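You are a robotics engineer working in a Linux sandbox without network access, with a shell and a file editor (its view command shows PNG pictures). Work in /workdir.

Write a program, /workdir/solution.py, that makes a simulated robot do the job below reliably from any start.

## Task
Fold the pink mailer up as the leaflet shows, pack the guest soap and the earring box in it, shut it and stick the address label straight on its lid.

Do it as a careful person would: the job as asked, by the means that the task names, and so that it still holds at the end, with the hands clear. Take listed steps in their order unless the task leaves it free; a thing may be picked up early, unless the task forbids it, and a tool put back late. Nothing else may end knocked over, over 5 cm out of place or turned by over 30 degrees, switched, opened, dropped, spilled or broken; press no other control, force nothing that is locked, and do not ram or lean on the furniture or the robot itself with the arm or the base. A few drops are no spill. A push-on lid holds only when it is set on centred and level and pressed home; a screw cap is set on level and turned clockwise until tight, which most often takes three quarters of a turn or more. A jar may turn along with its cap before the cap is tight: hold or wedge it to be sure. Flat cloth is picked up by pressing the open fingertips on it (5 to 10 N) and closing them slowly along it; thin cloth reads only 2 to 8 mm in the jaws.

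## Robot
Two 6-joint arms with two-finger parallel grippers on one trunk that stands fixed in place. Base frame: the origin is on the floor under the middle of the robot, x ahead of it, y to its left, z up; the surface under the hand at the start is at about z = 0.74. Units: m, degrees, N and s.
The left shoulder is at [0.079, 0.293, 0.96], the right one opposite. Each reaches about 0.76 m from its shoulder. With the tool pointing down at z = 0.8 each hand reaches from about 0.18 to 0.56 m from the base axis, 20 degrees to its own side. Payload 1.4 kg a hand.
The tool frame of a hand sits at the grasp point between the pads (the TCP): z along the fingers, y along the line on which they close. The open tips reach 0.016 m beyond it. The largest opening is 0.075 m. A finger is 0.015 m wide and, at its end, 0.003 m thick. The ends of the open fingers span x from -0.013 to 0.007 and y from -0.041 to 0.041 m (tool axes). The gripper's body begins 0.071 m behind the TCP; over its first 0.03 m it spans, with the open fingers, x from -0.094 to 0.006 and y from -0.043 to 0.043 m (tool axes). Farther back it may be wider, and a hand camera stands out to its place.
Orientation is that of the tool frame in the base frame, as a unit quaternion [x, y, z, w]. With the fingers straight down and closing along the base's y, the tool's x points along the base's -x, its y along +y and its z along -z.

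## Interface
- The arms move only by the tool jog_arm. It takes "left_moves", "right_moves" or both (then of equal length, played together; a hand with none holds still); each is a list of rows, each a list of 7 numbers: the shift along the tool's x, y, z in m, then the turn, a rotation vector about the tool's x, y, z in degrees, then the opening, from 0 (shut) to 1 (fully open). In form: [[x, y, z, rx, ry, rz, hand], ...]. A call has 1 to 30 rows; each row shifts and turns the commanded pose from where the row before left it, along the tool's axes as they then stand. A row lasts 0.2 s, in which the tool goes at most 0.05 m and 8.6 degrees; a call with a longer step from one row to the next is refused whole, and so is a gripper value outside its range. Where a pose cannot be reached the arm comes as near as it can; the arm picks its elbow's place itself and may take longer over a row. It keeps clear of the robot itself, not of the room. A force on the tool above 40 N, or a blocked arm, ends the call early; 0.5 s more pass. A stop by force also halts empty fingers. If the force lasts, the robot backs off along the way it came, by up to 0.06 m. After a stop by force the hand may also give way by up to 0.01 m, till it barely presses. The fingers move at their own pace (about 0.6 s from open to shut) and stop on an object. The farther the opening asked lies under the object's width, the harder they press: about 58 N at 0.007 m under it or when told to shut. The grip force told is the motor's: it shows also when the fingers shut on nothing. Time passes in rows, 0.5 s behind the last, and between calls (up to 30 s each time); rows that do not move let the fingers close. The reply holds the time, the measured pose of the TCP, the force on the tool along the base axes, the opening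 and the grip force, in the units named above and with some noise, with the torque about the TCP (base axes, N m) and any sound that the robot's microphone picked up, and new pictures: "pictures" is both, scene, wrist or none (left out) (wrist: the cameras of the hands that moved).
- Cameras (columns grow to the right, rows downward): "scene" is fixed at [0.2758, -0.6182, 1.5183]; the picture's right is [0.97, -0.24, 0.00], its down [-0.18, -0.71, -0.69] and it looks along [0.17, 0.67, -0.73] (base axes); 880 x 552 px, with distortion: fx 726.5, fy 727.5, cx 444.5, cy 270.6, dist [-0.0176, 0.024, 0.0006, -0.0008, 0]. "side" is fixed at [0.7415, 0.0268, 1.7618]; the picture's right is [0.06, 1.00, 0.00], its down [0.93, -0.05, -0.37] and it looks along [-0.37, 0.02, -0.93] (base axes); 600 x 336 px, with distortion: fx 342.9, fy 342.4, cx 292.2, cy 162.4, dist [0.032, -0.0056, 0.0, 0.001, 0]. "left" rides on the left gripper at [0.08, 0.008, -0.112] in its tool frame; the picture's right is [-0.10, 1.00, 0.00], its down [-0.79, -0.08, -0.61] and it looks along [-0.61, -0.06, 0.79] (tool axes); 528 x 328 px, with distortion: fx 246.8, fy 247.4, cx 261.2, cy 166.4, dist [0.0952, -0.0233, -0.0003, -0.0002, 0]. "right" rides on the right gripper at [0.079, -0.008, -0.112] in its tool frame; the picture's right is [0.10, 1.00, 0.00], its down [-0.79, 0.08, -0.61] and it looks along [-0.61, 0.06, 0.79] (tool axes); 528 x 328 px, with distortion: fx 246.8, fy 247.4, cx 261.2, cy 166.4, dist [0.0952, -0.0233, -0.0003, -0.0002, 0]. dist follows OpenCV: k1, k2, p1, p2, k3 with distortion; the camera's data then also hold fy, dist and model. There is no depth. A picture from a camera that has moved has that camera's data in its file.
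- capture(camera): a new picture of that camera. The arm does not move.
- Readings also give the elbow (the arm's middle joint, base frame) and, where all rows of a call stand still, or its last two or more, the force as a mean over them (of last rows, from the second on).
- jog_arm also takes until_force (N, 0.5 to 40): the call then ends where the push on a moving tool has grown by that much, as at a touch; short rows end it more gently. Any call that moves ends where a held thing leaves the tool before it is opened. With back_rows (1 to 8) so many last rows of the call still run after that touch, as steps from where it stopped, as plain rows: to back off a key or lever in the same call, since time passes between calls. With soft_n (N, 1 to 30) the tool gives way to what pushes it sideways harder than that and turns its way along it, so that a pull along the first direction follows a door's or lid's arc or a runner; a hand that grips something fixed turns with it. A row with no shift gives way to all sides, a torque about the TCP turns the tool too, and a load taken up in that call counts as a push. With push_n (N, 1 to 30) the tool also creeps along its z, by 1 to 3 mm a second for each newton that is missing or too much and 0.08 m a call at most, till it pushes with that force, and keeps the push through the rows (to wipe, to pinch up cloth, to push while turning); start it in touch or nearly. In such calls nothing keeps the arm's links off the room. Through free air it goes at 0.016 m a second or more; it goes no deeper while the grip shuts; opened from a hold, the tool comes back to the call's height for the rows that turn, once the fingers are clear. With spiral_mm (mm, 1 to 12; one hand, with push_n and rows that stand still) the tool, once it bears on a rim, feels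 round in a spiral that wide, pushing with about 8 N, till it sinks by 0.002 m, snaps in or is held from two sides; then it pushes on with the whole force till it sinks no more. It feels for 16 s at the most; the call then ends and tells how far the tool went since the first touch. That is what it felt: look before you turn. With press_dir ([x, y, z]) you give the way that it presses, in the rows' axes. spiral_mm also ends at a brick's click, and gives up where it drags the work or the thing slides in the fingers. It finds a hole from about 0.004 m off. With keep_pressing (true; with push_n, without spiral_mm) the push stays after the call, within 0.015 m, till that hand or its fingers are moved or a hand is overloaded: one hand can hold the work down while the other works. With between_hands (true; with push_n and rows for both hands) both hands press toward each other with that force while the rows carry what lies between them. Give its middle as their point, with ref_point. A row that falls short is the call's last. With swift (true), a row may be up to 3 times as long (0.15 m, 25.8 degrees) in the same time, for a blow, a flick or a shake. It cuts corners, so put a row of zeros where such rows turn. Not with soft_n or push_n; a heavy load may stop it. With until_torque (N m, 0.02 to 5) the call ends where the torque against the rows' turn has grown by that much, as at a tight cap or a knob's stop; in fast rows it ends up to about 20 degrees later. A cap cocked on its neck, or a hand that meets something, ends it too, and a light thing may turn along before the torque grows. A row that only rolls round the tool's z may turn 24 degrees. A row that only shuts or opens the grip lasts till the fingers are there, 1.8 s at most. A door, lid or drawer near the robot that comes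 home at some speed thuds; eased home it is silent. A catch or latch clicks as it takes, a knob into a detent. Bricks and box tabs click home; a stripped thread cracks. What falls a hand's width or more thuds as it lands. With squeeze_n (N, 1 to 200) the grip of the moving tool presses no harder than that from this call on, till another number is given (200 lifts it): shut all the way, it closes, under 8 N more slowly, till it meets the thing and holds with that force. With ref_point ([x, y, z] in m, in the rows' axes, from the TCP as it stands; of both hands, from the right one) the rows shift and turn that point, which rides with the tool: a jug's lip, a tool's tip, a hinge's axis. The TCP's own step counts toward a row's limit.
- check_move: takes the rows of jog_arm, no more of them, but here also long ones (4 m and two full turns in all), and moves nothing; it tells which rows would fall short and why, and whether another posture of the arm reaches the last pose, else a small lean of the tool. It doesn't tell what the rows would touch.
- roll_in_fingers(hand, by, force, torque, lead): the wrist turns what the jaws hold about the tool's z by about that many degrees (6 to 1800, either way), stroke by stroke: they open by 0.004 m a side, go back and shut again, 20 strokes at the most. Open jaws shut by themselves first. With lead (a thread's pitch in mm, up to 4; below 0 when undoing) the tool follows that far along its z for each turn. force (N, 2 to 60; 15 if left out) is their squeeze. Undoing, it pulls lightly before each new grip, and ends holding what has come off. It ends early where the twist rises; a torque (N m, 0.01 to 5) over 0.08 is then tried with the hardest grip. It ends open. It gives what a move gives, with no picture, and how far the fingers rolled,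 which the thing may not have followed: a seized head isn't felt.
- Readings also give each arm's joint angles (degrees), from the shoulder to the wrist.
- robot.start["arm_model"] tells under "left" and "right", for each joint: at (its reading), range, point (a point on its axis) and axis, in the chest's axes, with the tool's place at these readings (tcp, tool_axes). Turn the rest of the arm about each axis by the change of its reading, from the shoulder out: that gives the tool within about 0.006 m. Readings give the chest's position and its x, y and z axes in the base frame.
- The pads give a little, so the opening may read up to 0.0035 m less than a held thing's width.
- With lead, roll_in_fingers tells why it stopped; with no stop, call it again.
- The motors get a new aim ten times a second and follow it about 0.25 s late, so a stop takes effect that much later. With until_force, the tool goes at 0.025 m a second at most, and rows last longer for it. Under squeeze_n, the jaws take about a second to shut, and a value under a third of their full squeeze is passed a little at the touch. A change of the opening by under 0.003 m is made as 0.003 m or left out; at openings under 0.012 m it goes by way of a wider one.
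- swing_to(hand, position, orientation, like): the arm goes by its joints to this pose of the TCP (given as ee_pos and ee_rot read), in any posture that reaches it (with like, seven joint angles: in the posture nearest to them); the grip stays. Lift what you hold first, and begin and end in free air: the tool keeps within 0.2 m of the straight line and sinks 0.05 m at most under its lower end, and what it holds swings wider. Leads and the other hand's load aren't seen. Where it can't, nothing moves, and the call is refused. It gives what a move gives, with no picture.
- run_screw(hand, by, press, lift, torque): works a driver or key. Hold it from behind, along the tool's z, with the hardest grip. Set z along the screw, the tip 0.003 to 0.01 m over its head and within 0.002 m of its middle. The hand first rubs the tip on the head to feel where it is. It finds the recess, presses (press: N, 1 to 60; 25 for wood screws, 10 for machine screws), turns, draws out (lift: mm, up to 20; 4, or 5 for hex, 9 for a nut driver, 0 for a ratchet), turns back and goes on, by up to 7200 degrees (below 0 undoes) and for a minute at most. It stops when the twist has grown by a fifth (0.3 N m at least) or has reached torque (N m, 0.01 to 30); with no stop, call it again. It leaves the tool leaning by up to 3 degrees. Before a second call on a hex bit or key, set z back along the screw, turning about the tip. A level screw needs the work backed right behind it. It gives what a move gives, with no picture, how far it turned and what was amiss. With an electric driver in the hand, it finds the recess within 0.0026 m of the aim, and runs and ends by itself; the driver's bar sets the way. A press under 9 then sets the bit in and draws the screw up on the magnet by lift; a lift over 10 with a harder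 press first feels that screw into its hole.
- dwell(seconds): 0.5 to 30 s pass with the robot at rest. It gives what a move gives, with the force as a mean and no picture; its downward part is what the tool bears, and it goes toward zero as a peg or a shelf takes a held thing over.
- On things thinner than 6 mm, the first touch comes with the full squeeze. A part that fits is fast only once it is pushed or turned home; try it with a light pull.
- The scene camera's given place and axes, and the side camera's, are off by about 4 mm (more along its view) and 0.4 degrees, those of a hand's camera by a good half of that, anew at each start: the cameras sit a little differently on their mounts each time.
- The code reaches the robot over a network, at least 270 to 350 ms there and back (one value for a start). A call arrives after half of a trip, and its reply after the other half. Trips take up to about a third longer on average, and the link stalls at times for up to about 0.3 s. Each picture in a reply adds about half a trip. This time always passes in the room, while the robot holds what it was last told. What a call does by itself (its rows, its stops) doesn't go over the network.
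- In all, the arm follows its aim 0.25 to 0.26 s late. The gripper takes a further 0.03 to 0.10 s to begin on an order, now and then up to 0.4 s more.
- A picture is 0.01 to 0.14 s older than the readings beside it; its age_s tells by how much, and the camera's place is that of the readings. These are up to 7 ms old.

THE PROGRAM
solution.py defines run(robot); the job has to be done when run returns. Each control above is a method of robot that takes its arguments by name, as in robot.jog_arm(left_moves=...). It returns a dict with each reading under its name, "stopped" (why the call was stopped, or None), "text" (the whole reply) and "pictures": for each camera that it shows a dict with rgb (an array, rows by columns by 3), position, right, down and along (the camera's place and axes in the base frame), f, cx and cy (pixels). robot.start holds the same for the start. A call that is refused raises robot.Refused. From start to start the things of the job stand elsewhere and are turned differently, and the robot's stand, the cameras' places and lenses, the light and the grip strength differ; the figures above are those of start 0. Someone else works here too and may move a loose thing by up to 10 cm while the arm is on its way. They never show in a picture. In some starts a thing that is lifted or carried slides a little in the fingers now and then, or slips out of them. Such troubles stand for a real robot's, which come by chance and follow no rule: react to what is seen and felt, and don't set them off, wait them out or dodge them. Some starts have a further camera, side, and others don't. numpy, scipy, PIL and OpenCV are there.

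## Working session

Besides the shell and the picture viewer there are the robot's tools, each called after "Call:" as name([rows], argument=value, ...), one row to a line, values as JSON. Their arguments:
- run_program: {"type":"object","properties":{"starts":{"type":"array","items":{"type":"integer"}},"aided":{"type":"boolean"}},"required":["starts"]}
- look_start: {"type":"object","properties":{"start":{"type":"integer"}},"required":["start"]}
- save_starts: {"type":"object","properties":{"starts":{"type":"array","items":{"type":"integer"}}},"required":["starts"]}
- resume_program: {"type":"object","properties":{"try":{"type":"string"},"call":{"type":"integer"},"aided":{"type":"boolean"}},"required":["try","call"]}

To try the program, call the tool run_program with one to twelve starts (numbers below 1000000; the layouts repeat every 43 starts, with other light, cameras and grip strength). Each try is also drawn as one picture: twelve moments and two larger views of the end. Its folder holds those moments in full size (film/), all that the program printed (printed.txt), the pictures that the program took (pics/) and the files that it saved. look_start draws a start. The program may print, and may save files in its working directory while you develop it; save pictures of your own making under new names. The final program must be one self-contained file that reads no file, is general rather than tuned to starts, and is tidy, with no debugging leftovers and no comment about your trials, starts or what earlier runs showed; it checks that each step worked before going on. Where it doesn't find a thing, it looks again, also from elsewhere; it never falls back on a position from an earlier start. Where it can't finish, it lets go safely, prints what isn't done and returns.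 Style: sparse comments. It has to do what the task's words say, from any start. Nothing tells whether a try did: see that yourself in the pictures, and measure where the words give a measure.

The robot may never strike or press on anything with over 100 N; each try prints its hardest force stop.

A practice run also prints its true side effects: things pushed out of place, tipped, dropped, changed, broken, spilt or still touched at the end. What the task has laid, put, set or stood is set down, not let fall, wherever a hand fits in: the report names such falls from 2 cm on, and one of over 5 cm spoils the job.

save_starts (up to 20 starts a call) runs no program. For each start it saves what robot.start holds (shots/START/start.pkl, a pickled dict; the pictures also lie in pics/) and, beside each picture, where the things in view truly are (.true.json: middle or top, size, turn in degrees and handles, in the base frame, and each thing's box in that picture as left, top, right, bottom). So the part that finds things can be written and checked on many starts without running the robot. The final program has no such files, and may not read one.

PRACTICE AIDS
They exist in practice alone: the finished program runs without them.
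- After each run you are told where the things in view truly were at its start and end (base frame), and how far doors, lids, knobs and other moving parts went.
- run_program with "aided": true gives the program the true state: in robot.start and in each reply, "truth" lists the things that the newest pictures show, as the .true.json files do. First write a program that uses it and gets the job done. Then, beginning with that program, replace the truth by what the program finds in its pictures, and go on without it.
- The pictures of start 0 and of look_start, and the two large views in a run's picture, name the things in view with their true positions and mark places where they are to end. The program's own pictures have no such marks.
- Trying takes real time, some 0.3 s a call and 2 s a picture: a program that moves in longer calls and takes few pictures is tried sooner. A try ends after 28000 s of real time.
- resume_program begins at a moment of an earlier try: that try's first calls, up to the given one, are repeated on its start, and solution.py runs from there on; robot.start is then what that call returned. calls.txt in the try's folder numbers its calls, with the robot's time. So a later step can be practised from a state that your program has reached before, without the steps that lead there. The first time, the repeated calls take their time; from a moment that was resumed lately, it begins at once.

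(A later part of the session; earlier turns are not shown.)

Call:
run_program(starts=[518,521,527,528,530,532,545,546,547,550,553,557])

```text
start 518: the program ran to its end; ended at 843 s after 269 calls; force stops 0; side effects: none; picture: runs/082_start518/film.png
truly, at the start (base frame, m): pink mailer middle [0.342, 0.098, 0.741], turned -135.0 degrees; guest soap middle [0.487, 0.348, 0.749], turned 20.0 degrees; pink mailer inside top [0.345, 0.095, 0.743], turned -135.0 degrees; earring box middle [0.309, 0.302, 0.749], turned -20.0 degrees; address label middle [0.377, -0.407, 0.815], turned -60.0 degrees; pink mailer right back ear middle [0.32, -0.039, 0.741], turned to 0.0 degrees (shut 90.0, open 0.0); pink mailer right lid wing middle [0.384, -0.091, 0.741], turned to 0.0 degrees (shut 90.0, open 0.0); pink mailer right outer wall middle [0.255, 0.009, 0.741], turned to -0.0 degrees (shut 90.0, open 0.0); pink mailer right wall top middle [0.231, -0.015, 0.741], turned to -0.0 degrees (shut 90.0, open 0.0); pink mailer right inner wall middle [0.208, -0.038, 0.741], turned to -0.0 degrees (shut 90.0, open 0.0); pink mailer left front ear middle [0.364, 0.234, 0.741], turned to -0.0 degrees (shut 90.0, open 0.0); pink mailer back wall middle [0.4, 0.04, 0.741], turned to -0.0 degrees (shut 90.0, open 0.0); pink mailer lid middle [0.457, -0.017, 0.741], turned to -0.0 degrees (shut 90.0, open 0.0); pink mailer front wall middle [0.284, 0.155, 0.741], turned to 0.0 degrees (shut 90.0, open 0.0); pink mailer left outer wall middle [0.429, 0.186, 0.741], turned to -0.0 degrees (shut 90.0, open 0.0); pink mailer tuck flap middle [0.512, -0.071, 0.741], turned to -0.0 degrees (shut 90.0, open 0.0)
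truly, at the end (base frame, m): pink mailer middle [0.416, 0.009, 0.741], turned -41.0 degrees; pink mailer inside top [0.419, 0.013, 0.743], turned -41.0 degrees; earring box middle [0.441, 0.0, 0.752], turned 138.0 degrees; address label middle [0.43, -0.003, 0.802], turned -41.0 degrees; pink mailer left wall top middle [0.349, 0.069, 0.803], turned to 82.2 degrees (shut 90.0, open 0.0); pink mailer left back ear middle [0.367, 0.09, 0.77], turned to 89.5 degrees (shut 90.0, open 0.0); pink mailer left outer wall middle [0.346, 0.071, 0.772], turned to 89.6 degrees (shut 90.0, open 0.0); pink mailer left lid wing middle [0.359, 0.062, 0.778], turned to 101.9 degrees (shut 90.0, open 0.0); pink mailer left inner wall middle [0.351, 0.066, 0.774], turned to 97.0 degrees (shut 90.0, open 0.0); pink mailer left front ear middle [0.33, 0.047, 0.771], turned to 89.8 degrees (shut 90.0, open 0.0); pink mailer front wall middle [0.382, -0.03, 0.772], turned to 89.3 degrees (shut 90.0, open 0.0); pink mailer tuck flap middle [0.384, -0.027, 0.771], turned to 88.1 degrees (shut 90.0, open 0.0); pink mailer right wall top middle [0.484, -0.05, 0.802], turned to 93.1 degrees (shut 90.0, open 0.0); pink mailer right front ear middle [0.465, -0.072, 0.771], turned to 89.5 degrees (shut 90.0, open 0.0); pink mailer lid middle [0.417, 0.01, 0.8], turned to 91.5 degrees (shut 90.0, open 0.0); pink mailer right lid wing middle [0.475, -0.04, 0.778], turned to 103.1 degrees (shut 90.0, open 0.0)
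truly, parts that move: pink mailer right back ear turns from 90 (shut) to 0 (open) degrees: 0 at the start, 0 to 172 on the way, 89.5 at the end; pink mailer right lid wing turns from 90 (shut) to 0 (open) degrees: 0 at the start, 0 to 172 on the way, 103.1 at the end; pink mailer right outer wall turns from 90 (shut) to 0 (open) degrees: -0 at the start, -0 to 90.5 on the way, 89.6 at the end; pink mailer right wall top turns from 90 (shut) to 0 (open) degrees: -0 at the start, -0 to 98.6 on the way, 93.1 at the end; pink mailer right inner wall turns from 90 (shut) to 0 (open) degrees: -0 at the start, -0 to 110.5 on the way, 86.2 at the end; pink mailer left front ear turns from 90 (shut) to 0 (open) degrees: -0 at the start, -32.2 to 172 on the way, 89.8 at the end; pink mailer back wall turns from 90 (shut) to 0 (open) degrees: -0 at the start, -0 to 92.7 on the way, 91.2 at the end; pink mailer lid turns from 90 (shut) to 0 (open) degrees: -0 at the start, -2.9 to 91.5 on the way, 91.5 at the end
The mailer is packed, shut and labelled.

start 521: the program ran to its end; ended at 733 s after 236 calls; force stops 0; side effects: none; picture: runs/082_start521/film.png
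truly, at the start (base frame, m): pink mailer middle [0.338, 0.148, 0.741], turned -45.0 degrees; guest soap middle [0.391, 0.49, 0.749], turned 5.0 degrees; pink mailer inside top [0.341, 0.151, 0.743], turned -45.0 degrees; earring box middle [0.482, 0.454, 0.749], turned 119.0 degrees; address label middle [0.526, -0.151, 0.815], turned -92.0 degrees; pink mailer front wall middle [0.28, 0.09, 0.741], turned to 0.0 degrees (shut 90.0, open 0.0); pink mailer right front ear middle [0.361, 0.012, 0.741], turned to -0.0 degrees (shut 90.0, open 0.0); pink mailer left front ear middle [0.201, 0.17, 0.741], turned to -0.0 degrees (shut 90.0, open 0.0); pink mailer right outer wall middle [0.426, 0.061, 0.741], turned to -0.0 degrees (shut 90.0, open 0.0); pink mailer right wall top middle [0.45, 0.038, 0.741], turned to -0.0 degrees (shut 90.0, open 0.0); pink mailer left outer wall middle [0.249, 0.235, 0.741], turned to -0.0 degrees (shut 90.0, open 0.0); pink mailer back wall middle [0.395, 0.207, 0.741], turned to -0.0 degrees (shut 90.0, open 0.0); pink mailer right inner wall middle [0.474, 0.014, 0.741], turned to -0.0 degrees (shut 90.0, open 0.0); pink mailer left wall top middle [0.225, 0.259, 0.741], turned to -0.0 degrees (shut 90.0, open 0.0); pink mailer right back ear middle [0.474, 0.127, 0.741], turned to 0.0 degrees (shut 90.0, open 0.0); pink mailer left back ear middle [0.314, 0.285, 0.741], turned to 0.0 degrees (shut 90.0, open 0.0)
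truly, at the end (base frame, m): pink mailer middle [0.457, 0.09, 0.741], turned -89.0 degrees; guest soap middle [0.463, 0.129, 0.752], turned 1.0 degrees; pink mailer inside top [0.461, 0.09, 0.743], turned -89.0 degrees; earring box middle [0.462, 0.064, 0.752], turned -179.0 degrees; address label middle [0.457, 0.07, 0.802], turned -88.0 degrees; pink mailer left wall top middle [0.456, 0.18, 0.803], turned to 80.7 degrees (shut 90.0, open 0.0); pink mailer right wall top middle [0.458, -0.001, 0.802], turned to 93.7 degrees (shut 90.0, open 0.0); pink mailer left front ear middle [0.427, 0.179, 0.771], turned to 89.6 degrees (shut 90.0, open 0.0); pink mailer right front ear middle [0.429, -0.001, 0.771], turned to 89.4 degrees (shut 90.0, open 0.0); pink mailer left outer wall middle [0.456, 0.183, 0.772], turned to 89.6 degrees (shut 90.0, open 0.0); pink mailer left inner wall middle [0.456, 0.176, 0.774], turned to 98.6 degrees (shut 90.0, open 0.0); pink mailer right outer wall middle [0.459, -0.004, 0.772], turned to 89.6 degrees (shut 90.0, open 0.0); pink mailer left lid wing middle [0.457, 0.167, 0.778], turned to 102.0 degrees (shut 90.0, open 0.0); pink mailer right inner wall middle [0.458, 0.003, 0.772], turned to 85.6 degrees (shut 90.0, open 0.0); pink mailer right lid wing middle [0.46, 0.013, 0.778], turned to 103.1 degrees (shut 90.0, open 0.0); pink mailer left back ear middle [0.484, 0.18, 0.77], turned to 89.5 degrees (shut 90.0, open 0.0)
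truly, parts that move: pink mailer front wall turns from 90 (shut) to 0 (open) degrees: 0 at the start, 0 to 148.3 on the way, 89.3 at the end; pink mailer right front ear turns from 90 (shut) to 0 (open) degrees: -0 at the start, -33.6 to 172 on the way, 89.4 at the end; pink mailer left front ear turns from 90 (shut) to 0 (open) degrees: -0 at the start, -33.6 to 172 on the way, 89.6 at the end; pink mailer right outer wall turns from 90 (shut) to 0 (open) degrees: -0 at the start, -0.1 to 90.5 on the way, 89.6 at the end; pink mailer right wall top turns from 90 (shut) to 0 (open) degrees: -0 at the start, -0.2 to 98.5 on the way, 93.7 at the end; pink mailer left outer wall turns from 90 (shut) to 0 (open) degrees: -0 at the start, -0 to 90.5 on the way, 89.6 at the end; pink mailer back wall turns from 90 (shut) to 0 (open) degrees: -0 at the start, -0.1 to 91.3 on the way, 91.2 at the end; pink mailer right inner wall turns from 90 (shut) to 0 (open) degrees: -0 at the start, -0 to 111 on the way, 85.6 at the end
trying again: the fingers missed the label
The mailer is packed, shut and labelled.

start 527: the program ran to its end; ended at 784 s after 257 calls; force stops 0; side effects: none; picture: runs/082_start527/film.png
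truly, at the start (base frame, m): pink mailer middle [0.503, 0.051, 0.741], turned -139.0 degrees; guest soap middle [0.452, 0.371, 0.749], turned -133.0 degrees; pink mailer inside top [0.505, 0.048, 0.743], turned -139.0 degrees; earring box middle [0.503, 0.276, 0.749], turned -112.0 degrees; address label middle [0.579, -0.393, 0.815], turned -94.0 degrees; pink mailer right inner wall middle [0.358, -0.074, 0.741], turned to -0.0 degrees (shut 90.0, open 0.0); pink mailer right wall top middle [0.383, -0.052, 0.741], turned to -0.0 degrees (shut 90.0, open 0.0); pink mailer right outer wall middle [0.408, -0.03, 0.741], turned to -0.0 degrees (shut 90.0, open 0.0); pink mailer front wall middle [0.449, 0.113, 0.741], turned to 0.0 degrees (shut 90.0, open 0.0); pink mailer right front ear middle [0.365, 0.039, 0.741], turned to -0.0 degrees (shut 90.0, open 0.0); pink mailer right back ear middle [0.47, -0.084, 0.741], turned to 0.0 degrees (shut 90.0, open 0.0); pink mailer left front ear middle [0.536, 0.185, 0.741], turned to -0.0 degrees (shut 90.0, open 0.0); pink mailer right lid wing middle [0.529, -0.141, 0.741], turned to 0.0 degrees (shut 90.0, open 0.0); pink mailer left outer wall middle [0.597, 0.131, 0.741], turned to -0.0 degrees (shut 90.0, open 0.0); pink mailer back wall middle [0.556, -0.012, 0.741], turned to -0.0 degrees (shut 90.0, open 0.0); pink mailer left wall top middle [0.622, 0.153, 0.741], turned to -0.0 degrees (shut 90.0, open 0.0)
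truly, at the end (base frame, m): pink mailer middle [0.408, 0.008, 0.741], turned -25.0 degrees; guest soap middle [0.375, 0.024, 0.752], turned -114.0 degrees; earring box middle [0.432, -0.001, 0.752], turned -26.0 degrees; address label middle [0.427, 0.0, 0.802], turned -26.0 degrees; pink mailer left wall top middle [0.327, 0.047, 0.803], turned to 80.2 degrees (shut 90.0, open 0.0); pink mailer left back ear middle [0.339, 0.072, 0.77], turned to 89.5 degrees (shut 90.0, open 0.0); pink mailer left lid wing middle [0.339, 0.042, 0.778], turned to 101.8 degrees (shut 90.0, open 0.0); pink mailer left outer wall middle [0.324, 0.048, 0.772], turned to 89.6 degrees (shut 90.0, open 0.0); pink mailer left inner wall middle [0.33, 0.045, 0.774], turned to 99.0 degrees (shut 90.0, open 0.0); pink mailer front wall middle [0.386, -0.039, 0.772], turned to 89.2 degrees (shut 90.0, open 0.0); pink mailer tuck flap middle [0.387, -0.036, 0.771], turned to 88.1 degrees (shut 90.0, open 0.0); pink mailer back wall middle [0.43, 0.054, 0.772], turned to 91.2 degrees (shut 90.0, open 0.0); pink mailer lid middle [0.408, 0.008, 0.8], turned to 91.5 degrees (shut 90.0, open 0.0); pink mailer left front ear middle [0.314, 0.02, 0.771], turned to 89.6 degrees (shut 90.0, open 0.0); pink mailer right wall top middle [0.49, -0.031, 0.802], turned to 93.7 degrees (shut 90.0, open 0.0); pink mailer right lid wing middle [0.478, -0.024, 0.778], turned to 103.1 degrees (shut 90.0, open 0.0)
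truly, parts that move: pink mailer right inner wall turns from 90 (shut) to 0 (open) degrees: -0 at the start, -0 to 110.9 on the way, 85.7 at the end; pink mailer right wall top turns from 90 (shut) to 0 (open) degrees: -0 at the start, -0 to 98.3 on the way, 93.7 at the end; pink mailer right outer wall turns from 90 (shut) to 0 (open) degrees: -0 at the start, -0 to 90.5 on the way, 89.6 at the end; pink mailer front wall turns from 90 (shut) to 0 (open) degrees: 0 at the start, 0 to 148.3 on the way, 89.2 at the end; pink mailer right front ear turns from 90 (shut) to 0 (open) degrees: -0 at the start, -33.9 to 172 on the way, 89.7 at the end; pink mailer right back ear turns from 90 (shut) to 0 (open) degrees: 0 at the start, 0 to 172 on the way, 89.5 at the end; pink mailer left front ear turns from 90 (shut) to 0 (open) degrees: -0 at the start, -33.9 to 172 on the way, 89.6 at the end; pink mailer right lid wing turns from 90 (shut) to 0 (open) degrees: 0 at the start, 0 to 172 on the way, 103.1 at the end
trying again: the front wall did not come up
The mailer is packed, shut and labelled.

start 528: the program ran to its end; ended at 741 s after 236 calls; force stops 0; side effects: none; picture: runs/082_start528/film.png
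truly, at the start (base frame, m): pink mailer middle [0.398, -0.013, 0.741], turned -177.0 degrees; guest soap middle [0.582, 0.387, 0.749], turned 40.0 degrees; pink mailer inside top [0.398, -0.017, 0.743], turned -177.0 degrees; earring box middle [0.39, 0.296, 0.749], turned -166.0 degrees; address label middle [0.367, -0.392, 0.815], turned -88.0 degrees; pink mailer right back ear middle [0.289, -0.099, 0.741], turned to 0.0 degrees (shut 90.0, open 0.0); pink mailer right lid wing middle [0.302, -0.18, 0.741], turned to 0.0 degrees (shut 90.0, open 0.0); pink mailer back wall middle [0.402, -0.095, 0.741], turned to -0.0 degrees (shut 90.0, open 0.0); pink mailer lid middle [0.406, -0.175, 0.741], turned to -0.0 degrees (shut 90.0, open 0.0); pink mailer right outer wall middle [0.274, -0.019, 0.741], turned to -0.0 degrees (shut 90.0, open 0.0); pink mailer right wall top middle [0.24, -0.021, 0.741], turned to -0.0 degrees (shut 90.0, open 0.0); pink mailer front wall middle [0.394, 0.069, 0.741], turned to 0.0 degrees (shut 90.0, open 0.0); pink mailer right inner wall middle [0.207, -0.022, 0.741], turned to -0.0 degrees (shut 90.0, open 0.0); pink mailer right front ear middle [0.282, 0.062, 0.741], turned to -0.0 degrees (shut 90.0, open 0.0); pink mailer tuck flap middle [0.41, -0.252, 0.741], turned to -0.0 degrees (shut 90.0, open 0.0); pink mailer left lid wing middle [0.51, -0.17, 0.741], turned to 0.0 degrees (shut 90.0, open 0.0)
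truly, at the end (base frame, m): pink mailer middle [0.423, 0.008, 0.741], turned -56.0 degrees; guest soap middle [0.404, 0.039, 0.752], turned 35.0 degrees; pink mailer inside top [0.426, 0.01, 0.743], turned -56.0 degrees; earring box middle [0.442, -0.011, 0.752], turned -147.0 degrees; address label middle [0.433, -0.008, 0.802], turned -56.0 degrees; pink mailer left wall top middle [0.373, 0.083, 0.803], turned to 82.6 degrees (shut 90.0, open 0.0); pink mailer left back ear middle [0.396, 0.098, 0.77], turned to 89.5 degrees (shut 90.0, open 0.0); pink mailer left outer wall middle [0.371, 0.085, 0.772], turned to 89.6 degrees (shut 90.0, open 0.0); pink mailer left inner wall middle [0.375, 0.08, 0.774], turned to 96.7 degrees (shut 90.0, open 0.0); pink mailer left lid wing middle [0.381, 0.073, 0.778], turned to 102.1 degrees (shut 90.0, open 0.0); pink mailer left front ear middle [0.348, 0.066, 0.771], turned to 89.7 degrees (shut 90.0, open 0.0); pink mailer right wall top middle [0.473, -0.067, 0.802], turned to 93.5 degrees (shut 90.0, open 0.0); pink mailer right front ear middle [0.448, -0.084, 0.771], turned to 89.7 degrees (shut 90.0, open 0.0); pink mailer right lid wing middle [0.466, -0.056, 0.778], turned to 103.1 degrees (shut 90.0, open 0.0); pink mailer front wall middle [0.379, -0.021, 0.772], turned to 89.2 degrees (shut 90.0, open 0.0); pink mailer right outer wall middle [0.474, -0.07, 0.772], turned to 89.6 degrees (shut 90.0, open 0.0)
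truly, parts that move: pink mailer right back ear turns from 90 (shut) to 0 (open) degrees: 0 at the start, 0 to 172 on the way, 89.5 at the end; pink mailer right lid wing turns from 90 (shut) to 0 (open) degrees: 0 at the start, -0.5 to 172 on the way, 103.1 at the end; pink mailer back wall turns from 90 (shut) to 0 (open) degrees: -0 at the start, -0.1 to 91.3 on the way, 91.2 at the end; pink mailer lid turns from 90 (shut) to 0 (open) degrees: -0 at the start, -2.9 to 91.5 on the way, 91.5 at the end; pink mailer right outer wall turns from 90 (shut) to 0 (open) degrees: -0 at the start, -0 to 90.4 on the way, 89.6 at the end; pink mailer right wall top turns from 90 (shut) to 0 (open) degrees: -0 at the start, -0 to 99.1 on the way, 93.5 at the end; pink mailer front wall turns from 90 (shut) to 0 (open) degrees: 0 at the start, 0 to 147.7 on the way, 89.2 at the end; pink mailer right inner wall turns from 90 (shut) to 0 (open) degrees: -0 at the start, -0 to 110.8 on the way, 85.8 at the end
The mailer is packed, shut and labelled.

start 530: the program ran to its end; ended at 931 s after 295 calls; force stops 0; side effects: none; picture: runs/082_start530/film.png
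truly, at the start (base frame, m): pink mailer middle [0.297, -0.007, 0.741], turned -126.0 degrees; guest soap middle [0.485, 0.228, 0.749], turned -101.0 degrees; pink mailer inside top [0.3, -0.009, 0.743], turned -126.0 degrees; earring box middle [0.32, 0.229, 0.749], turned 180.0 degrees; address label middle [0.365, -0.405, 0.815], turned -56.0 degrees; pink mailer right back ear middle [0.295, -0.145, 0.741], turned to 0.0 degrees (shut 90.0, open 0.0); pink mailer left front ear middle [0.299, 0.131, 0.741], turned to -0.0 degrees (shut 90.0, open 0.0); pink mailer left outer wall middle [0.37, 0.093, 0.741], turned to -0.0 degrees (shut 90.0, open 0.0); pink mailer right lid wing middle [0.366, -0.187, 0.741], turned to 0.0 degrees (shut 90.0, open 0.0); pink mailer left wall top middle [0.39, 0.12, 0.741], turned to -0.0 degrees (shut 90.0, open 0.0); pink mailer right outer wall middle [0.223, -0.107, 0.741], turned to -0.0 degrees (shut 90.0, open 0.0); pink mailer back wall middle [0.363, -0.056, 0.741], turned to -0.0 degrees (shut 90.0, open 0.0); pink mailer left inner wall middle [0.41, 0.147, 0.741], turned to -0.0 degrees (shut 90.0, open 0.0); pink mailer right wall top middle [0.203, -0.134, 0.741], turned to -0.0 degrees (shut 90.0, open 0.0); pink mailer front wall middle [0.231, 0.041, 0.741], turned to 0.0 degrees (shut 90.0, open 0.0); pink mailer lid middle [0.428, -0.103, 0.741], turned to -0.0 degrees (shut 90.0, open 0.0)
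truly, at the end (base frame, m): pink mailer middle [0.428, 0.018, 0.741], turned -42.0 degrees; pink mailer inside top [0.431, 0.021, 0.743], turned -42.0 degrees; earring box middle [0.441, -0.01, 0.752], turned -40.0 degrees; address label middle [0.441, 0.004, 0.802], turned -41.0 degrees; pink mailer left wall top middle [0.36, 0.077, 0.803], turned to 81.6 degrees (shut 90.0, open 0.0); pink mailer left back ear middle [0.379, 0.099, 0.77], turned to 89.5 degrees (shut 90.0, open 0.0); pink mailer left outer wall middle [0.358, 0.08, 0.772], turned to 89.6 degrees (shut 90.0, open 0.0); pink mailer left lid wing middle [0.371, 0.07, 0.778], turned to 101.7 degrees (shut 90.0, open 0.0); pink mailer left inner wall middle [0.363, 0.075, 0.774], turned to 97.6 degrees (shut 90.0, open 0.0); pink mailer front wall middle [0.394, -0.021, 0.772], turned to 89.3 degrees (shut 90.0, open 0.0); pink mailer tuck flap middle [0.396, -0.019, 0.771], turned to 88.1 degrees (shut 90.0, open 0.0); pink mailer right front ear middle [0.476, -0.064, 0.771], turned to 89.6 degrees (shut 90.0, open 0.0); pink mailer right wall top middle [0.496, -0.042, 0.802], turned to 93.2 degrees (shut 90.0, open 0.0); pink mailer left front ear middle [0.341, 0.055, 0.771], turned to 89.8 degrees (shut 90.0, open 0.0); pink mailer lid middle [0.428, 0.018, 0.8], turned to 91.5 degrees (shut 90.0, open 0.0); pink mailer right lid wing middle [0.487, -0.032, 0.778], turned to 102.9 degrees (shut 90.0, open 0.0)
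truly, parts that move: pink mailer right back ear turns from 90 (shut) to 0 (open) degrees: 0 at the start, 0 to 172 on the way, 89.5 at the end; pink mailer left front ear turns from 90 (shut) to 0 (open) degrees: -0 at the start, -31.8 to 172 on the way, 89.8 at the end; pink mailer left outer wall turns from 90 (shut) to 0 (open) degrees: -0 at the start, -0 to 90.4 on the way, 89.6 at the end; pink mailer right lid wing turns from 90 (shut) to 0 (open) degrees: 0 at the start, -1.5 to 172 on the way, 102.9 at the end; pink mailer left wall top turns from 90 (shut) to 0 (open) degrees: -0 at the start, -0.1 to 99.2 on the way, 81.6 at the end; pink mailer right outer wall turns from 90 (shut) to 0 (open) degrees: -0 at the start, -0 to 90.5 on the way, 89.6 at the end; pink mailer back wall turns from 90 (shut) to 0 (open) degrees: -0 at the start, -0 to 92.7 on the way, 91.2 at the end; pink mailer left inner wall turns from 90 (shut) to 0 (open) degrees: -0 at the start, -0 to 110.4 on the way, 97.6 at the end
The mailer is packed, shut and labelled.

start 532: the program ran to its end; ended at 1182 s after 422 calls; force stops 0; side effects: none; picture: runs/082_start532/film.png
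truly, at the start (base frame, m): pink mailer middle [0.402, -0.146, 0.741], turned -65.0 degrees; guest soap middle [0.253, 0.086, 0.749], turned 37.0 degrees; pink mailer inside top [0.406, -0.144, 0.743], turned -65.0 degrees; earring box middle [0.35, 0.159, 0.749], turned -101.0 degrees; address label middle [0.356, -0.455, 0.815], turned -99.0 degrees; pink mailer left inner wall middle [0.321, 0.027, 0.741], turned to -0.0 degrees (shut 90.0, open 0.0); pink mailer left wall top middle [0.335, -0.003, 0.741], turned to -0.0 degrees (shut 90.0, open 0.0); pink mailer left outer wall middle [0.349, -0.033, 0.741], turned to -0.0 degrees (shut 90.0, open 0.0); pink mailer left front ear middle [0.281, -0.078, 0.741], turned to -0.0 degrees (shut 90.0, open 0.0); pink mailer left back ear middle [0.427, -0.009, 0.741], turned to 0.0 degrees (shut 90.0, open 0.0); pink mailer front wall middle [0.329, -0.181, 0.741], turned to 0.0 degrees (shut 90.0, open 0.0); pink mailer right front ear middle [0.378, -0.282, 0.741], turned to -0.0 degrees (shut 90.0, open 0.0); pink mailer left lid wing middle [0.504, 0.018, 0.741], turned to 0.0 degrees (shut 90.0, open 0.0); pink mailer right outer wall middle [0.455, -0.258, 0.741], turned to -0.0 degrees (shut 90.0, open 0.0); pink mailer right wall top middle [0.47, -0.288, 0.741], turned to -0.0 degrees (shut 90.0, open 0.0); pink mailer back wall middle [0.477, -0.11, 0.741], turned to -0.0 degrees (shut 90.0, open 0.0)
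truly, at the end (base frame, m): pink mailer middle [0.43, 0.012, 0.741], turned -112.0 degrees; guest soap middle [0.402, 0.316, 0.749], turned 157.0 degrees; pink mailer inside top [0.433, 0.011, 0.743], turned -112.0 degrees; earring box middle [0.547, 0.317, 0.749], turned -111.0 degrees; address label middle [0.356, -0.455, 0.815], turned -99.0 degrees; pink mailer right wall top middle [0.381, -0.109, 0.793], turned to 37.9 degrees (shut 90.0, open 0.0); pink mailer right inner wall middle [0.391, -0.083, 0.806], turned to 70.3 degrees (shut 90.0, open 0.0); pink mailer left wall top middle [0.479, 0.135, 0.792], turned to 37.5 degrees (shut 90.0, open 0.0); pink mailer left inner wall middle [0.469, 0.109, 0.805], turned to 73.2 degrees (shut 90.0, open 0.0); pink mailer right lid wing middle [0.507, -0.131, 0.824], turned to -1.1 degrees (shut 90.0, open 0.0); pink mailer left front ear middle [0.433, 0.113, 0.774], turned to 78.8 degrees (shut 90.0, open 0.0); pink mailer right back ear middle [0.445, -0.096, 0.778], turned to 77.5 degrees (shut 90.0, open 0.0); pink mailer right outer wall middle [0.388, -0.092, 0.766], turned to 51.9 degrees (shut 90.0, open 0.0); pink mailer left outer wall middle [0.472, 0.117, 0.765], turned to 50.4 degrees (shut 90.0, open 0.0); pink mailer right front ear middle [0.364, -0.059, 0.774], turned to 87.9 degrees (shut 90.0, open 0.0); pink mailer left back ear middle [0.514, 0.077, 0.778], turned to 86.0 degrees (shut 90.0, open 0.0)
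truly, parts that move: pink mailer left inner wall turns from 90 (shut) to 0 (open) degrees: -0 at the start, -0 to 123.9 on the way, 73.2 at the end; pink mailer left wall top turns from 90 (shut) to 0 (open) degrees: -0 at the start, -0.1 to 65.8 on the way, 37.5 at the end; pink mailer left outer wall turns from 90 (shut) to 0 (open) degrees: -0 at the start, -0 to 90.5 on the way, 50.4 at the end; pink mailer left front ear turns from 90 (shut) to 0 (open) degrees: -0 at the start, -7.3 to 136.7 on the way, 78.8 at the end; pink mailer left back ear turns from 90 (shut) to 0 (open) degrees: 0 at the start, 0 to 172 on the way, 86 at the end; pink mailer front wall turns from 90 (shut) to 0 (open) degrees: 0 at the start, 0 to 138.4 on the way, 80.9 at the end; pink mailer right front ear turns from 90 (shut) to 0 (open) degrees: -0 at the start, -7.3 to 172 on the way, 87.9 at the end; pink mailer left lid wing turns from 90 (shut) to 0 (open) degrees: 0 at the start, 0 to 0 on the way, 0 at the end
trying again: the earring box slipped out of the fingers
folding the ears and the front wall: fold front failed: it did not take
folding the ears and the front wall: fold front ear failed: it did not take
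trying again: a side wall did not come up
trying again: a side wall did not come up
locking the side walls: build walls failed: a side wall did not come up
Not done: locking the side walls; packing the soap and the earring box; shutting the lid; sticking the label on

start 545: the program ran to its end; ended at 807 s after 260 calls; force stops 0; side effects: none; picture: runs/082_start545/film.png
truly, at the start (base frame, m): pink mailer middle [0.415, 0.108, 0.741], turned 166.0 degrees; guest soap middle [0.341, 0.339, 0.749], turned 145.0 degrees; pink mailer inside top [0.414, 0.104, 0.743], turned 166.0 degrees; earring box middle [0.24, 0.342, 0.749], turned -66.0 degrees; address label middle [0.429, -0.306, 0.815], turned -84.0 degrees; pink mailer right lid wing middle [0.274, -0.024, 0.741], turned to 0.0 degrees (shut 90.0, open 0.0); pink mailer right back ear middle [0.286, 0.057, 0.741], turned to 0.0 degrees (shut 90.0, open 0.0); pink mailer lid middle [0.375, -0.05, 0.741], turned to -0.0 degrees (shut 90.0, open 0.0); pink mailer tuck flap middle [0.357, -0.124, 0.741], turned to -0.0 degrees (shut 90.0, open 0.0); pink mailer back wall middle [0.395, 0.028, 0.741], turned to -0.0 degrees (shut 90.0, open 0.0); pink mailer right front ear middle [0.326, 0.214, 0.741], turned to -0.0 degrees (shut 90.0, open 0.0); pink mailer right outer wall middle [0.295, 0.138, 0.741], turned to -0.0 degrees (shut 90.0, open 0.0); pink mailer right wall top middle [0.262, 0.147, 0.741], turned to -0.0 degrees (shut 90.0, open 0.0); pink mailer right inner wall middle [0.23, 0.155, 0.741], turned to -0.0 degrees (shut 90.0, open 0.0); pink mailer front wall middle [0.435, 0.187, 0.741], turned to 0.0 degrees (shut 90.0, open 0.0); pink mailer left lid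 wing middle [0.476, -0.075, 0.741], turned to 0.0 degrees (shut 90.0, open 0.0)
truly, at the end (base frame, m): pink mailer middle [0.422, 0.011, 0.741], turned -57.0 degrees; guest soap middle [0.405, 0.046, 0.752], turned -147.0 degrees; earring box middle [0.441, -0.009, 0.752], turned 32.0 degrees; address label middle [0.432, -0.004, 0.802], turned -57.0 degrees; pink mailer left wall top middle [0.373, 0.087, 0.803], turned to 81.3 degrees (shut 90.0, open 0.0); pink mailer left outer wall middle [0.371, 0.09, 0.772], turned to 89.6 degrees (shut 90.0, open 0.0); pink mailer left back ear middle [0.397, 0.102, 0.77], turned to 89.5 degrees (shut 90.0, open 0.0); pink mailer left inner wall middle [0.375, 0.084, 0.774], turned to 97.9 degrees (shut 90.0, open 0.0); pink mailer left lid wing middle [0.381, 0.077, 0.778], turned to 102.1 degrees (shut 90.0, open 0.0); pink mailer left front ear middle [0.349, 0.071, 0.771], turned to 89.7 degrees (shut 90.0, open 0.0); pink mailer right wall top middle [0.47, -0.065, 0.802], turned to 93.8 degrees (shut 90.0, open 0.0); pink mailer right front ear middle [0.446, -0.081, 0.771], turned to 89.5 degrees (shut 90.0, open 0.0); pink mailer right lid wing middle [0.464, -0.053, 0.778], turned to 103.2 degrees (shut 90.0, open 0.0); pink mailer front wall middle [0.378, -0.017, 0.772], turned to 89.2 degrees (shut 90.0, open 0.0); pink mailer right outer wall middle [0.472, -0.068, 0.772], turned to 89.6 degrees (shut 90.0, open 0.0); pink mailer right inner wall middle [0.468, -0.062, 0.772], turned to 85.5 degrees (shut 90.0, open 0.0)
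truly, parts that move: pink mailer right lid wing turns from 90 (shut) to 0 (open) degrees: 0 at the start, 0 to 172 on the way, 103.2 at the end; pink mailer right back ear turns from 90 (shut) to 0 (open) degrees: 0 at the start, 0 to 172 on the way, 89.5 at the end; pink mailer lid turns from 90 (shut) to 0 (open) degrees: -0 at the start, -2.1 to 91.5 on the way, 91.5 at the end; pink mailer tuck flap turns from 90 (shut) to 0 (open) degrees: -0 at the start, -0 to 115.4 on the way, 88.1 at the end; pink mailer back wall turns from 90 (shut) to 0 (open) degrees: -0 at the start, -0.1 to 91.4 on the way, 91.2 at the end; pink mailer right front ear turns from 90 (shut) to 0 (open) degrees: -0 at the start, -36.5 to 172 on the way, 89.5 at the end; pink mailer right outer wall turns from 90 (shut) to 0 (open) degrees: -0 at the start, -0.1 to 90.4 on the way, 89.6 at the end; pink mailer right wall top turns from 90 (shut) to 0 (open) degrees: -0 at the start, -0.1 to 99 on the way, 93.8 at the end
The mailer is packed, shut and labelled.

start 546: the program ran to its end; ended at 923 s after 302 calls; force stops 0; side effects: none; picture: runs/082_start546/film.png
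truly, at the start (base frame, m): pink mailer middle [0.277, -0.112, 0.741], turned -138.0 degrees; guest soap middle [0.338, 0.334, 0.749], turned 85.0 degrees; pink mailer inside top [0.28, -0.115, 0.743], turned -138.0 degrees; earring box middle [0.496, 0.115, 0.749], turned -86.0 degrees; address label middle [0.305, -0.491, 0.815], turned -66.0 degrees; pink mailer back wall middle [0.332, -0.173, 0.741], turned to -0.0 degrees (shut 90.0, open 0.0); pink mailer lid middle [0.385, -0.234, 0.741], turned to -0.0 degrees (shut 90.0, open 0.0); pink mailer right back ear middle [0.247, -0.247, 0.741], turned to 0.0 degrees (shut 90.0, open 0.0); pink mailer right lid wing middle [0.307, -0.303, 0.741], turned to 0.0 degrees (shut 90.0, open 0.0); pink mailer tuck flap middle [0.436, -0.291, 0.741], turned to -0.0 degrees (shut 90.0, open 0.0); pink mailer right outer wall middle [0.184, -0.194, 0.741], turned to -0.0 degrees (shut 90.0, open 0.0); pink mailer left lid wing middle [0.463, -0.164, 0.741], turned to 0.0 degrees (shut 90.0, open 0.0); pink mailer left back ear middle [0.415, -0.098, 0.741], turned to 0.0 degrees (shut 90.0, open 0.0); pink mailer right wall top middle [0.159, -0.217, 0.741], turned to -0.0 degrees (shut 90.0, open 0.0); pink mailer left outer wall middle [0.37, -0.03, 0.741], turned to -0.0 degrees (shut 90.0, open 0.0); pink mailer right inner wall middle [0.135, -0.239, 0.741], turned to -0.0 degrees (shut 90.0, open 0.0)
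truly, at the end (base frame, m): pink mailer middle [0.425, -0.003, 0.741], turned -30.0 degrees; guest soap middle [0.393, 0.018, 0.752], turned 62.0 degrees; pink mailer inside top [0.427, 0.0, 0.743], turned -30.0 degrees; earring box middle [0.452, -0.007, 0.752], turned -29.0 degrees; address label middle [0.44, -0.012, 0.802], turned -30.0 degrees; pink mailer left wall top middle [0.347, 0.042, 0.803], turned to 83.0 degrees (shut 90.0, open 0.0); pink mailer left back ear middle [0.361, 0.066, 0.77], turned to 89.5 degrees (shut 90.0, open 0.0); pink mailer left lid wing middle [0.359, 0.037, 0.778], turned to 101.5 degrees (shut 90.0, open 0.0); pink mailer left outer wall middle [0.344, 0.043, 0.772], turned to 89.6 degrees (shut 90.0, open 0.0); pink mailer left inner wall middle [0.35, 0.04, 0.774], turned to 96.3 degrees (shut 90.0, open 0.0); pink mailer front wall middle [0.4, -0.048, 0.772], turned to 89.3 degrees (shut 90.0, open 0.0); pink mailer tuck flap middle [0.401, -0.046, 0.771], turned to 88.1 degrees (shut 90.0, open 0.0); pink mailer left front ear middle [0.333, 0.016, 0.771], turned to 89.5 degrees (shut 90.0, open 0.0); pink mailer back wall middle [0.451, 0.041, 0.772], turned to 91.2 degrees (shut 90.0, open 0.0); pink mailer lid middle [0.426, -0.003, 0.8], turned to 91.5 degrees (shut 90.0, open 0.0); pink mailer right front ear middle [0.489, -0.073, 0.771], turned to 89.5 degrees (shut 90.0, open 0.0)
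truly, parts that move: pink mailer back wall turns from 90 (shut) to 0 (open) degrees: -0 at the start, -0.1 to 92.7 on the way, 91.2 at the end; pink mailer lid turns from 90 (shut) to 0 (open) degrees: -0 at the start, -4.2 to 91.5 on the way, 91.5 at the end; pink mailer right back ear turns from 90 (shut) to 0 (open) degrees: 0 at the start, 0 to 172 on the way, 89.5 at the end; pink mailer right lid wing turns from 90 (shut) to 0 (open) degrees: 0 at the start, -1.2 to 172 on the way, 102.7 at the end; pink mailer tuck flap turns from 90 (shut) to 0 (open) degrees: -0 at the start, -0 to 115.5 on the way, 88.1 at the end; pink mailer right outer wall turns from 90 (shut) to 0 (open) degrees: -0 at the start, -0 to 90.4 on the way, 89.6 at the end; pink mailer left lid wing turns from 90 (shut) to 0 (open) degrees: 0 at the start, 0 to 172 on the way, 101.5 at the end; pink mailer left back ear turns from 90 (shut) to 0 (open) degrees: 0 at the start, 0 to 172 on the way, 89.5 at the end
trying again: a flap is out of reach
The mailer is packed, shut and labelled.

start 547: the program ran to its end; ended at 808 s after 259 calls; force stops 0; side effects: none; picture: runs/082_start547/film.png
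truly, at the start (base frame, m): pink mailer middle [0.438, 0.01, 0.741], turned 134.0 degrees; guest soap middle [0.447, 0.247, 0.749], turned 175.0 degrees; pink mailer inside top [0.436, 0.007, 0.743], turned 134.0 degrees; earring box middle [0.397, 0.332, 0.749], turned 160.0 degrees; address label middle [0.417, -0.363, 0.815], turned -122.0 degrees; pink mailer lid middle [0.321, -0.103, 0.741], turned to -0.0 degrees (shut 90.0, open 0.0); pink mailer tuck flap middle [0.266, -0.156, 0.741], turned to -0.0 degrees (shut 90.0, open 0.0); pink mailer back wall middle [0.379, -0.047, 0.741], turned to -0.0 degrees (shut 90.0, open 0.0); pink mailer right lid wing middle [0.249, -0.027, 0.741], turned to 0.0 degrees (shut 90.0, open 0.0); pink mailer left lid wing middle [0.394, -0.178, 0.741], turned to 0.0 degrees (shut 90.0, open 0.0); pink mailer right back ear middle [0.302, 0.035, 0.741], turned to 0.0 degrees (shut 90.0, open 0.0); pink mailer left back ear middle [0.458, -0.127, 0.741], turned to 0.0 degrees (shut 90.0, open 0.0); pink mailer right outer wall middle [0.353, 0.099, 0.741], turned to -0.0 degrees (shut 90.0, open 0.0); pink mailer left outer wall middle [0.524, -0.08, 0.741], turned to -0.0 degrees (shut 90.0, open 0.0); pink mailer right wall top middle [0.329, 0.124, 0.741], turned to -0.0 degrees (shut 90.0, open 0.0); pink mailer left wall top middle [0.548, -0.104, 0.741], turned to -0.0 degrees (shut 90.0, open 0.0)
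truly, at the end (base frame, m): pink mailer middle [0.44, 0.011, 0.741], turned -88.0 degrees; guest soap middle [0.45, 0.046, 0.752], turned -177.0 degrees; pink mailer inside top [0.444, 0.011, 0.743], turned -88.0 degrees; earring box middle [0.452, -0.016, 0.752], turned -179.0 degrees; address label middle [0.433, -0.01, 0.802], turned -88.0 degrees; pink mailer right wall top middle [0.442, -0.079, 0.802], turned to 93.1 degrees (shut 90.0, open 0.0); pink mailer left wall top middle [0.437, 0.101, 0.803], turned to 80.6 degrees (shut 90.0, open 0.0); pink mailer right front ear middle [0.413, -0.08, 0.771], turned to 89.5 degrees (shut 90.0, open 0.0); pink mailer left front ear middle [0.408, 0.1, 0.771], turned to 89.5 degrees (shut 90.0, open 0.0); pink mailer right outer wall middle [0.442, -0.083, 0.772], turned to 89.6 degrees (shut 90.0, open 0.0); pink mailer right inner wall middle [0.442, -0.076, 0.772], turned to 86.3 degrees (shut 90.0, open 0.0); pink mailer right lid wing middle [0.443, -0.066, 0.778], turned to 103.1 degrees (shut 90.0, open 0.0); pink mailer left outer wall middle [0.437, 0.104, 0.772], turned to 89.6 degrees (shut 90.0, open 0.0); pink mailer left inner wall middle [0.437, 0.097, 0.774], turned to 98.7 degrees (shut 90.0, open 0.0); pink mailer left lid wing middle [0.439, 0.088, 0.778], turned to 102.0 degrees (shut 90.0, open 0.0); pink mailer right back ear middle [0.47, -0.079, 0.77], turned to 89.5 degrees (shut 90.0, open 0.0)
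truly, parts that move: pink mailer lid turns from 90 (shut) to 0 (open) degrees: -0 at the start, -2.4 to 91.5 on the way, 91.5 at the end; pink mailer tuck flap turns from 90 (shut) to 0 (open) degrees: -0 at the start, -0 to 120.8 on the way, 88.1 at the end; pink mailer back wall turns from 90 (shut) to 0 (open) degrees: -0 at the start, -0 to 91.3 on the way, 91.2 at the end; pink mailer right lid wing turns from 90 (shut) to 0 (open) degrees: 0 at the start, 0 to 172 on the way, 103.1 at the end; pink mailer left lid wing turns from 90 (shut) to 0 (open) degrees: 0 at the start, -0.2 to 172 on the way, 102 at the end; pink mailer right back ear turns from 90 (shut) to 0 (open) degrees: 0 at the start, 0 to 172 on the way, 89.5 at the end; pink mailer left back ear turns from 90 (shut) to 0 (open) degrees: 0 at the start, 0 to 172 on the way, 89.5 at the end; pink mailer right outer wall turns from 90 (shut) to 0 (open) degrees: -0 at the start, -0 to 90.5 on the way, 89.6 at the end
The mailer is packed, shut and labelled.

start 550: the program ran to its end; ended at 874 s after 293 calls; force stops 0; side effects: none; picture: runs/082_start550/film.png
truly, at the start (base frame, m): pink mailer middle [0.402, -0.063, 0.741], turned 66.0 degrees; guest soap middle [0.458, 0.283, 0.749], turned 144.0 degrees; pink mailer inside top [0.399, -0.061, 0.743], turned 66.0 degrees; earring box middle [0.566, 0.23, 0.749], turned -142.0 degrees; address label middle [0.377, -0.353, 0.815], turned -105.0 degrees; pink mailer left back ear middle [0.283, -0.132, 0.741], turned to 0.0 degrees (shut 90.0, open 0.0); pink mailer left outer wall middle [0.351, -0.176, 0.741], turned to -0.0 degrees (shut 90.0, open 0.0); pink mailer left wall top middle [0.337, -0.206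, 0.741], turned to -0.0 degrees (shut 90.0, open 0.0); pink mailer left inner wall middle [0.324, -0.236, 0.741], turned to -0.0 degrees (shut 90.0, open 0.0); pink mailer right lid wing middle [0.297, 0.099, 0.741], turned to 0.0 degrees (shut 90.0, open 0.0); pink mailer left lid wing middle [0.211, -0.09, 0.741], turned to 0.0 degrees (shut 90.0, open 0.0); pink mailer lid middle [0.254, 0.004, 0.741], turned to -0.0 degrees (shut 90.0, open 0.0); pink mailer tuck flap middle [0.185, 0.036, 0.741], turned to -0.0 degrees (shut 90.0, open 0.0); pink mailer back wall middle [0.328, -0.029, 0.741], turned to -0.0 degrees (shut 90.0, open 0.0); pink mailer right back ear middle [0.375, 0.073, 0.741], turned to 0.0 degrees (shut 90.0, open 0.0); pink mailer left front ear middle [0.429, -0.198, 0.741], turned to -0.0 degrees (shut 90.0, open 0.0)
truly, at the end (base frame, m): pink mailer middle [0.427, -0.002, 0.741], turned -59.0 degrees; guest soap middle [0.416, 0.035, 0.752], turned -149.0 degrees; pink mailer inside top [0.43, 0.0, 0.743], turned -59.0 degrees; earring box middle [0.446, -0.021, 0.752], turned -60.0 degrees; address label middle [0.438, -0.018, 0.802], turned -59.0 degrees; pink mailer left wall top middle [0.38, 0.075, 0.803], turned to 81.3 degrees (shut 90.0, open 0.0); pink mailer left outer wall middle [0.378, 0.078, 0.772], turned to 89.6 degrees (shut 90.0, open 0.0); pink mailer left back ear middle [0.404, 0.089, 0.77], turned to 89.5 degrees (shut 90.0, open 0.0); pink mailer left inner wall middle [0.382, 0.072, 0.774], turned to 97.9 degrees (shut 90.0, open 0.0); pink mailer left lid wing middle [0.388, 0.064, 0.778], turned to 102.1 degrees (shut 90.0, open 0.0); pink mailer left front ear middle [0.355, 0.059, 0.771], turned to 89.5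 degrees (shut 90.0, open 0.0); pink mailer right wall top middle [0.474, -0.079, 0.802], turned to 93.8 degrees (shut 90.0, open 0.0); pink mailer right front ear middle [0.449, -0.094, 0.771], turned to 89.7 degrees (shut 90.0, open 0.0); pink mailer right lid wing middle [0.468, -0.067, 0.778], turned to 103.1 degrees (shut 90.0, open 0.0); pink mailer front wall middle [0.382, -0.029, 0.772], turned to 89.2 degrees (shut 90.0, open 0.0); pink mailer right outer wall middle [0.475, -0.082, 0.772], turned to 89.6 degrees (shut 90.0, open 0.0)
truly, parts that move: pink mailer left back ear turns from 90 (shut) to 0 (open) degrees: 0 at the start, 0 to 172 on the way, 89.5 at the end; pink mailer left outer wall turns from 90 (shut) to 0 (open) degrees: -0 at the start, -0.1 to 90.4 on the way, 89.6 at the end; pink mailer left wall top turns from 90 (shut) to 0 (open) degrees: -0 at the start, -0.1 to 98.5 on the way, 81.3 at the end; pink mailer left inner wall turns from 90 (shut) to 0 (open) degrees: -0 at the start, -0 to 111.6 on the way, 97.9 at the end; pink mailer right lid wing turns from 90 (shut) to 0 (open) degrees: 0 at the start, -0.8 to 172 on the way, 103.1 at the end; pink mailer left lid wing turns from 90 (shut) to 0 (open) degrees: 0 at the start, 0 to 172 on the way, 102.1 at the end; pink mailer lid turns from 90 (shut) to 0 (open) degrees: -0 at the start, -2.6 to 91.5 on the way, 91.5 at the end; pink mailer tuck flap turns from 90 (shut) to 0 (open) degrees: -0 at the start, -0 to 118.2 on the way, 88.1 at the end
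The mailer is packed, shut and labelled.

start 553: the program ran to its end; ended at 775 s after 245 calls; force stops 0; side effects: none; picture: runs/082_start553/film.png
truly, at the start (base frame, m): pink mailer middle [0.487, 0.008, 0.741], turned 63.0 degrees; guest soap middle [0.56, 0.344, 0.749], turned -165.0 degrees; pink mailer inside top [0.484, 0.009, 0.743], turned 63.0 degrees; earring box middle [0.458, 0.271, 0.749], turned 21.0 degrees; address label middle [0.575, -0.396, 0.815], turned -116.0 degrees; pink mailer right lid wing middle [0.391, 0.175, 0.741], turned to 0.0 degrees (shut 90.0, open 0.0); pink mailer left back ear middle [0.364, -0.055, 0.741], turned to 0.0 degrees (shut 90.0, open 0.0); pink mailer left inner wall middle [0.4, -0.162, 0.741], turned to -0.0 degrees (shut 90.0, open 0.0); pink mailer left wall top middle [0.415, -0.133, 0.741], turned to -0.0 degrees (shut 90.0, open 0.0); pink mailer left lid wing middle [0.295, -0.01, 0.741], turned to 0.0 degrees (shut 90.0, open 0.0); pink mailer tuck flap middle [0.275, 0.117, 0.741], turned to -0.0 degrees (shut 90.0, open 0.0); pink mailer left outer wall middle [0.43, -0.103, 0.741], turned to -0.0 degrees (shut 90.0, open 0.0); pink mailer lid middle [0.343, 0.082, 0.741], turned to -0.0 degrees (shut 90.0, open 0.0); pink mailer right back ear middle [0.467, 0.145, 0.741], turned to 0.0 degrees (shut 90.0, open 0.0); pink mailer back wall middle [0.414, 0.045, 0.741], turned to -0.0 degrees (shut 90.0, open 0.0); pink mailer left front ear middle [0.507, -0.129, 0.741], turned to -0.0 degrees (shut 90.0, open 0.0)
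truly, at the end (base frame, m): pink mailer middle [0.429, 0.0, 0.741], turned -98.0 degrees; guest soap middle [0.442, 0.036, 0.752], turned 171.0 degrees; pink mailer inside top [0.433, 0.0, 0.743], turned -98.0 degrees; earring box middle [0.432, -0.028, 0.752], turned 83.0 degrees; address label middle [0.425, -0.024, 0.802], turned -97.0 degrees; pink mailer right wall top middle [0.417, -0.089, 0.802], turned to 93.9 degrees (shut 90.0, open 0.0); pink mailer left wall top middle [0.442, 0.09, 0.803], turned to 81.5 degrees (shut 90.0, open 0.0); pink mailer right front ear middle [0.388, -0.085, 0.771], turned to 89.5 degrees (shut 90.0, open 0.0); pink mailer right outer wall middle [0.416, -0.092, 0.772], turned to 89.6 degrees (shut 90.0, open 0.0); pink mailer left front ear middle [0.413, 0.094, 0.771], turned to 89.5 degrees (shut 90.0, open 0.0); pink mailer right inner wall middle [0.417, -0.085, 0.772], turned to 85.4 degrees (shut 90.0, open 0.0); pink mailer right lid wing middle [0.42, -0.076, 0.778], turned to 103.2 degrees (shut 90.0, open 0.0); pink mailer right back ear middle [0.445, -0.093, 0.77], turned to 89.5 degrees (shut 90.0, open 0.0); pink mailer left outer wall middle [0.443, 0.093, 0.772], turned to 89.6 degrees (shut 90.0, open 0.0); pink mailer left inner wall middle [0.442, 0.086, 0.774], turned to 97.7 degrees (shut 90.0, open 0.0); pink mailer left lid wing middle [0.442, 0.077, 0.778], turned to 102.2 degrees (shut 90.0, open 0.0)
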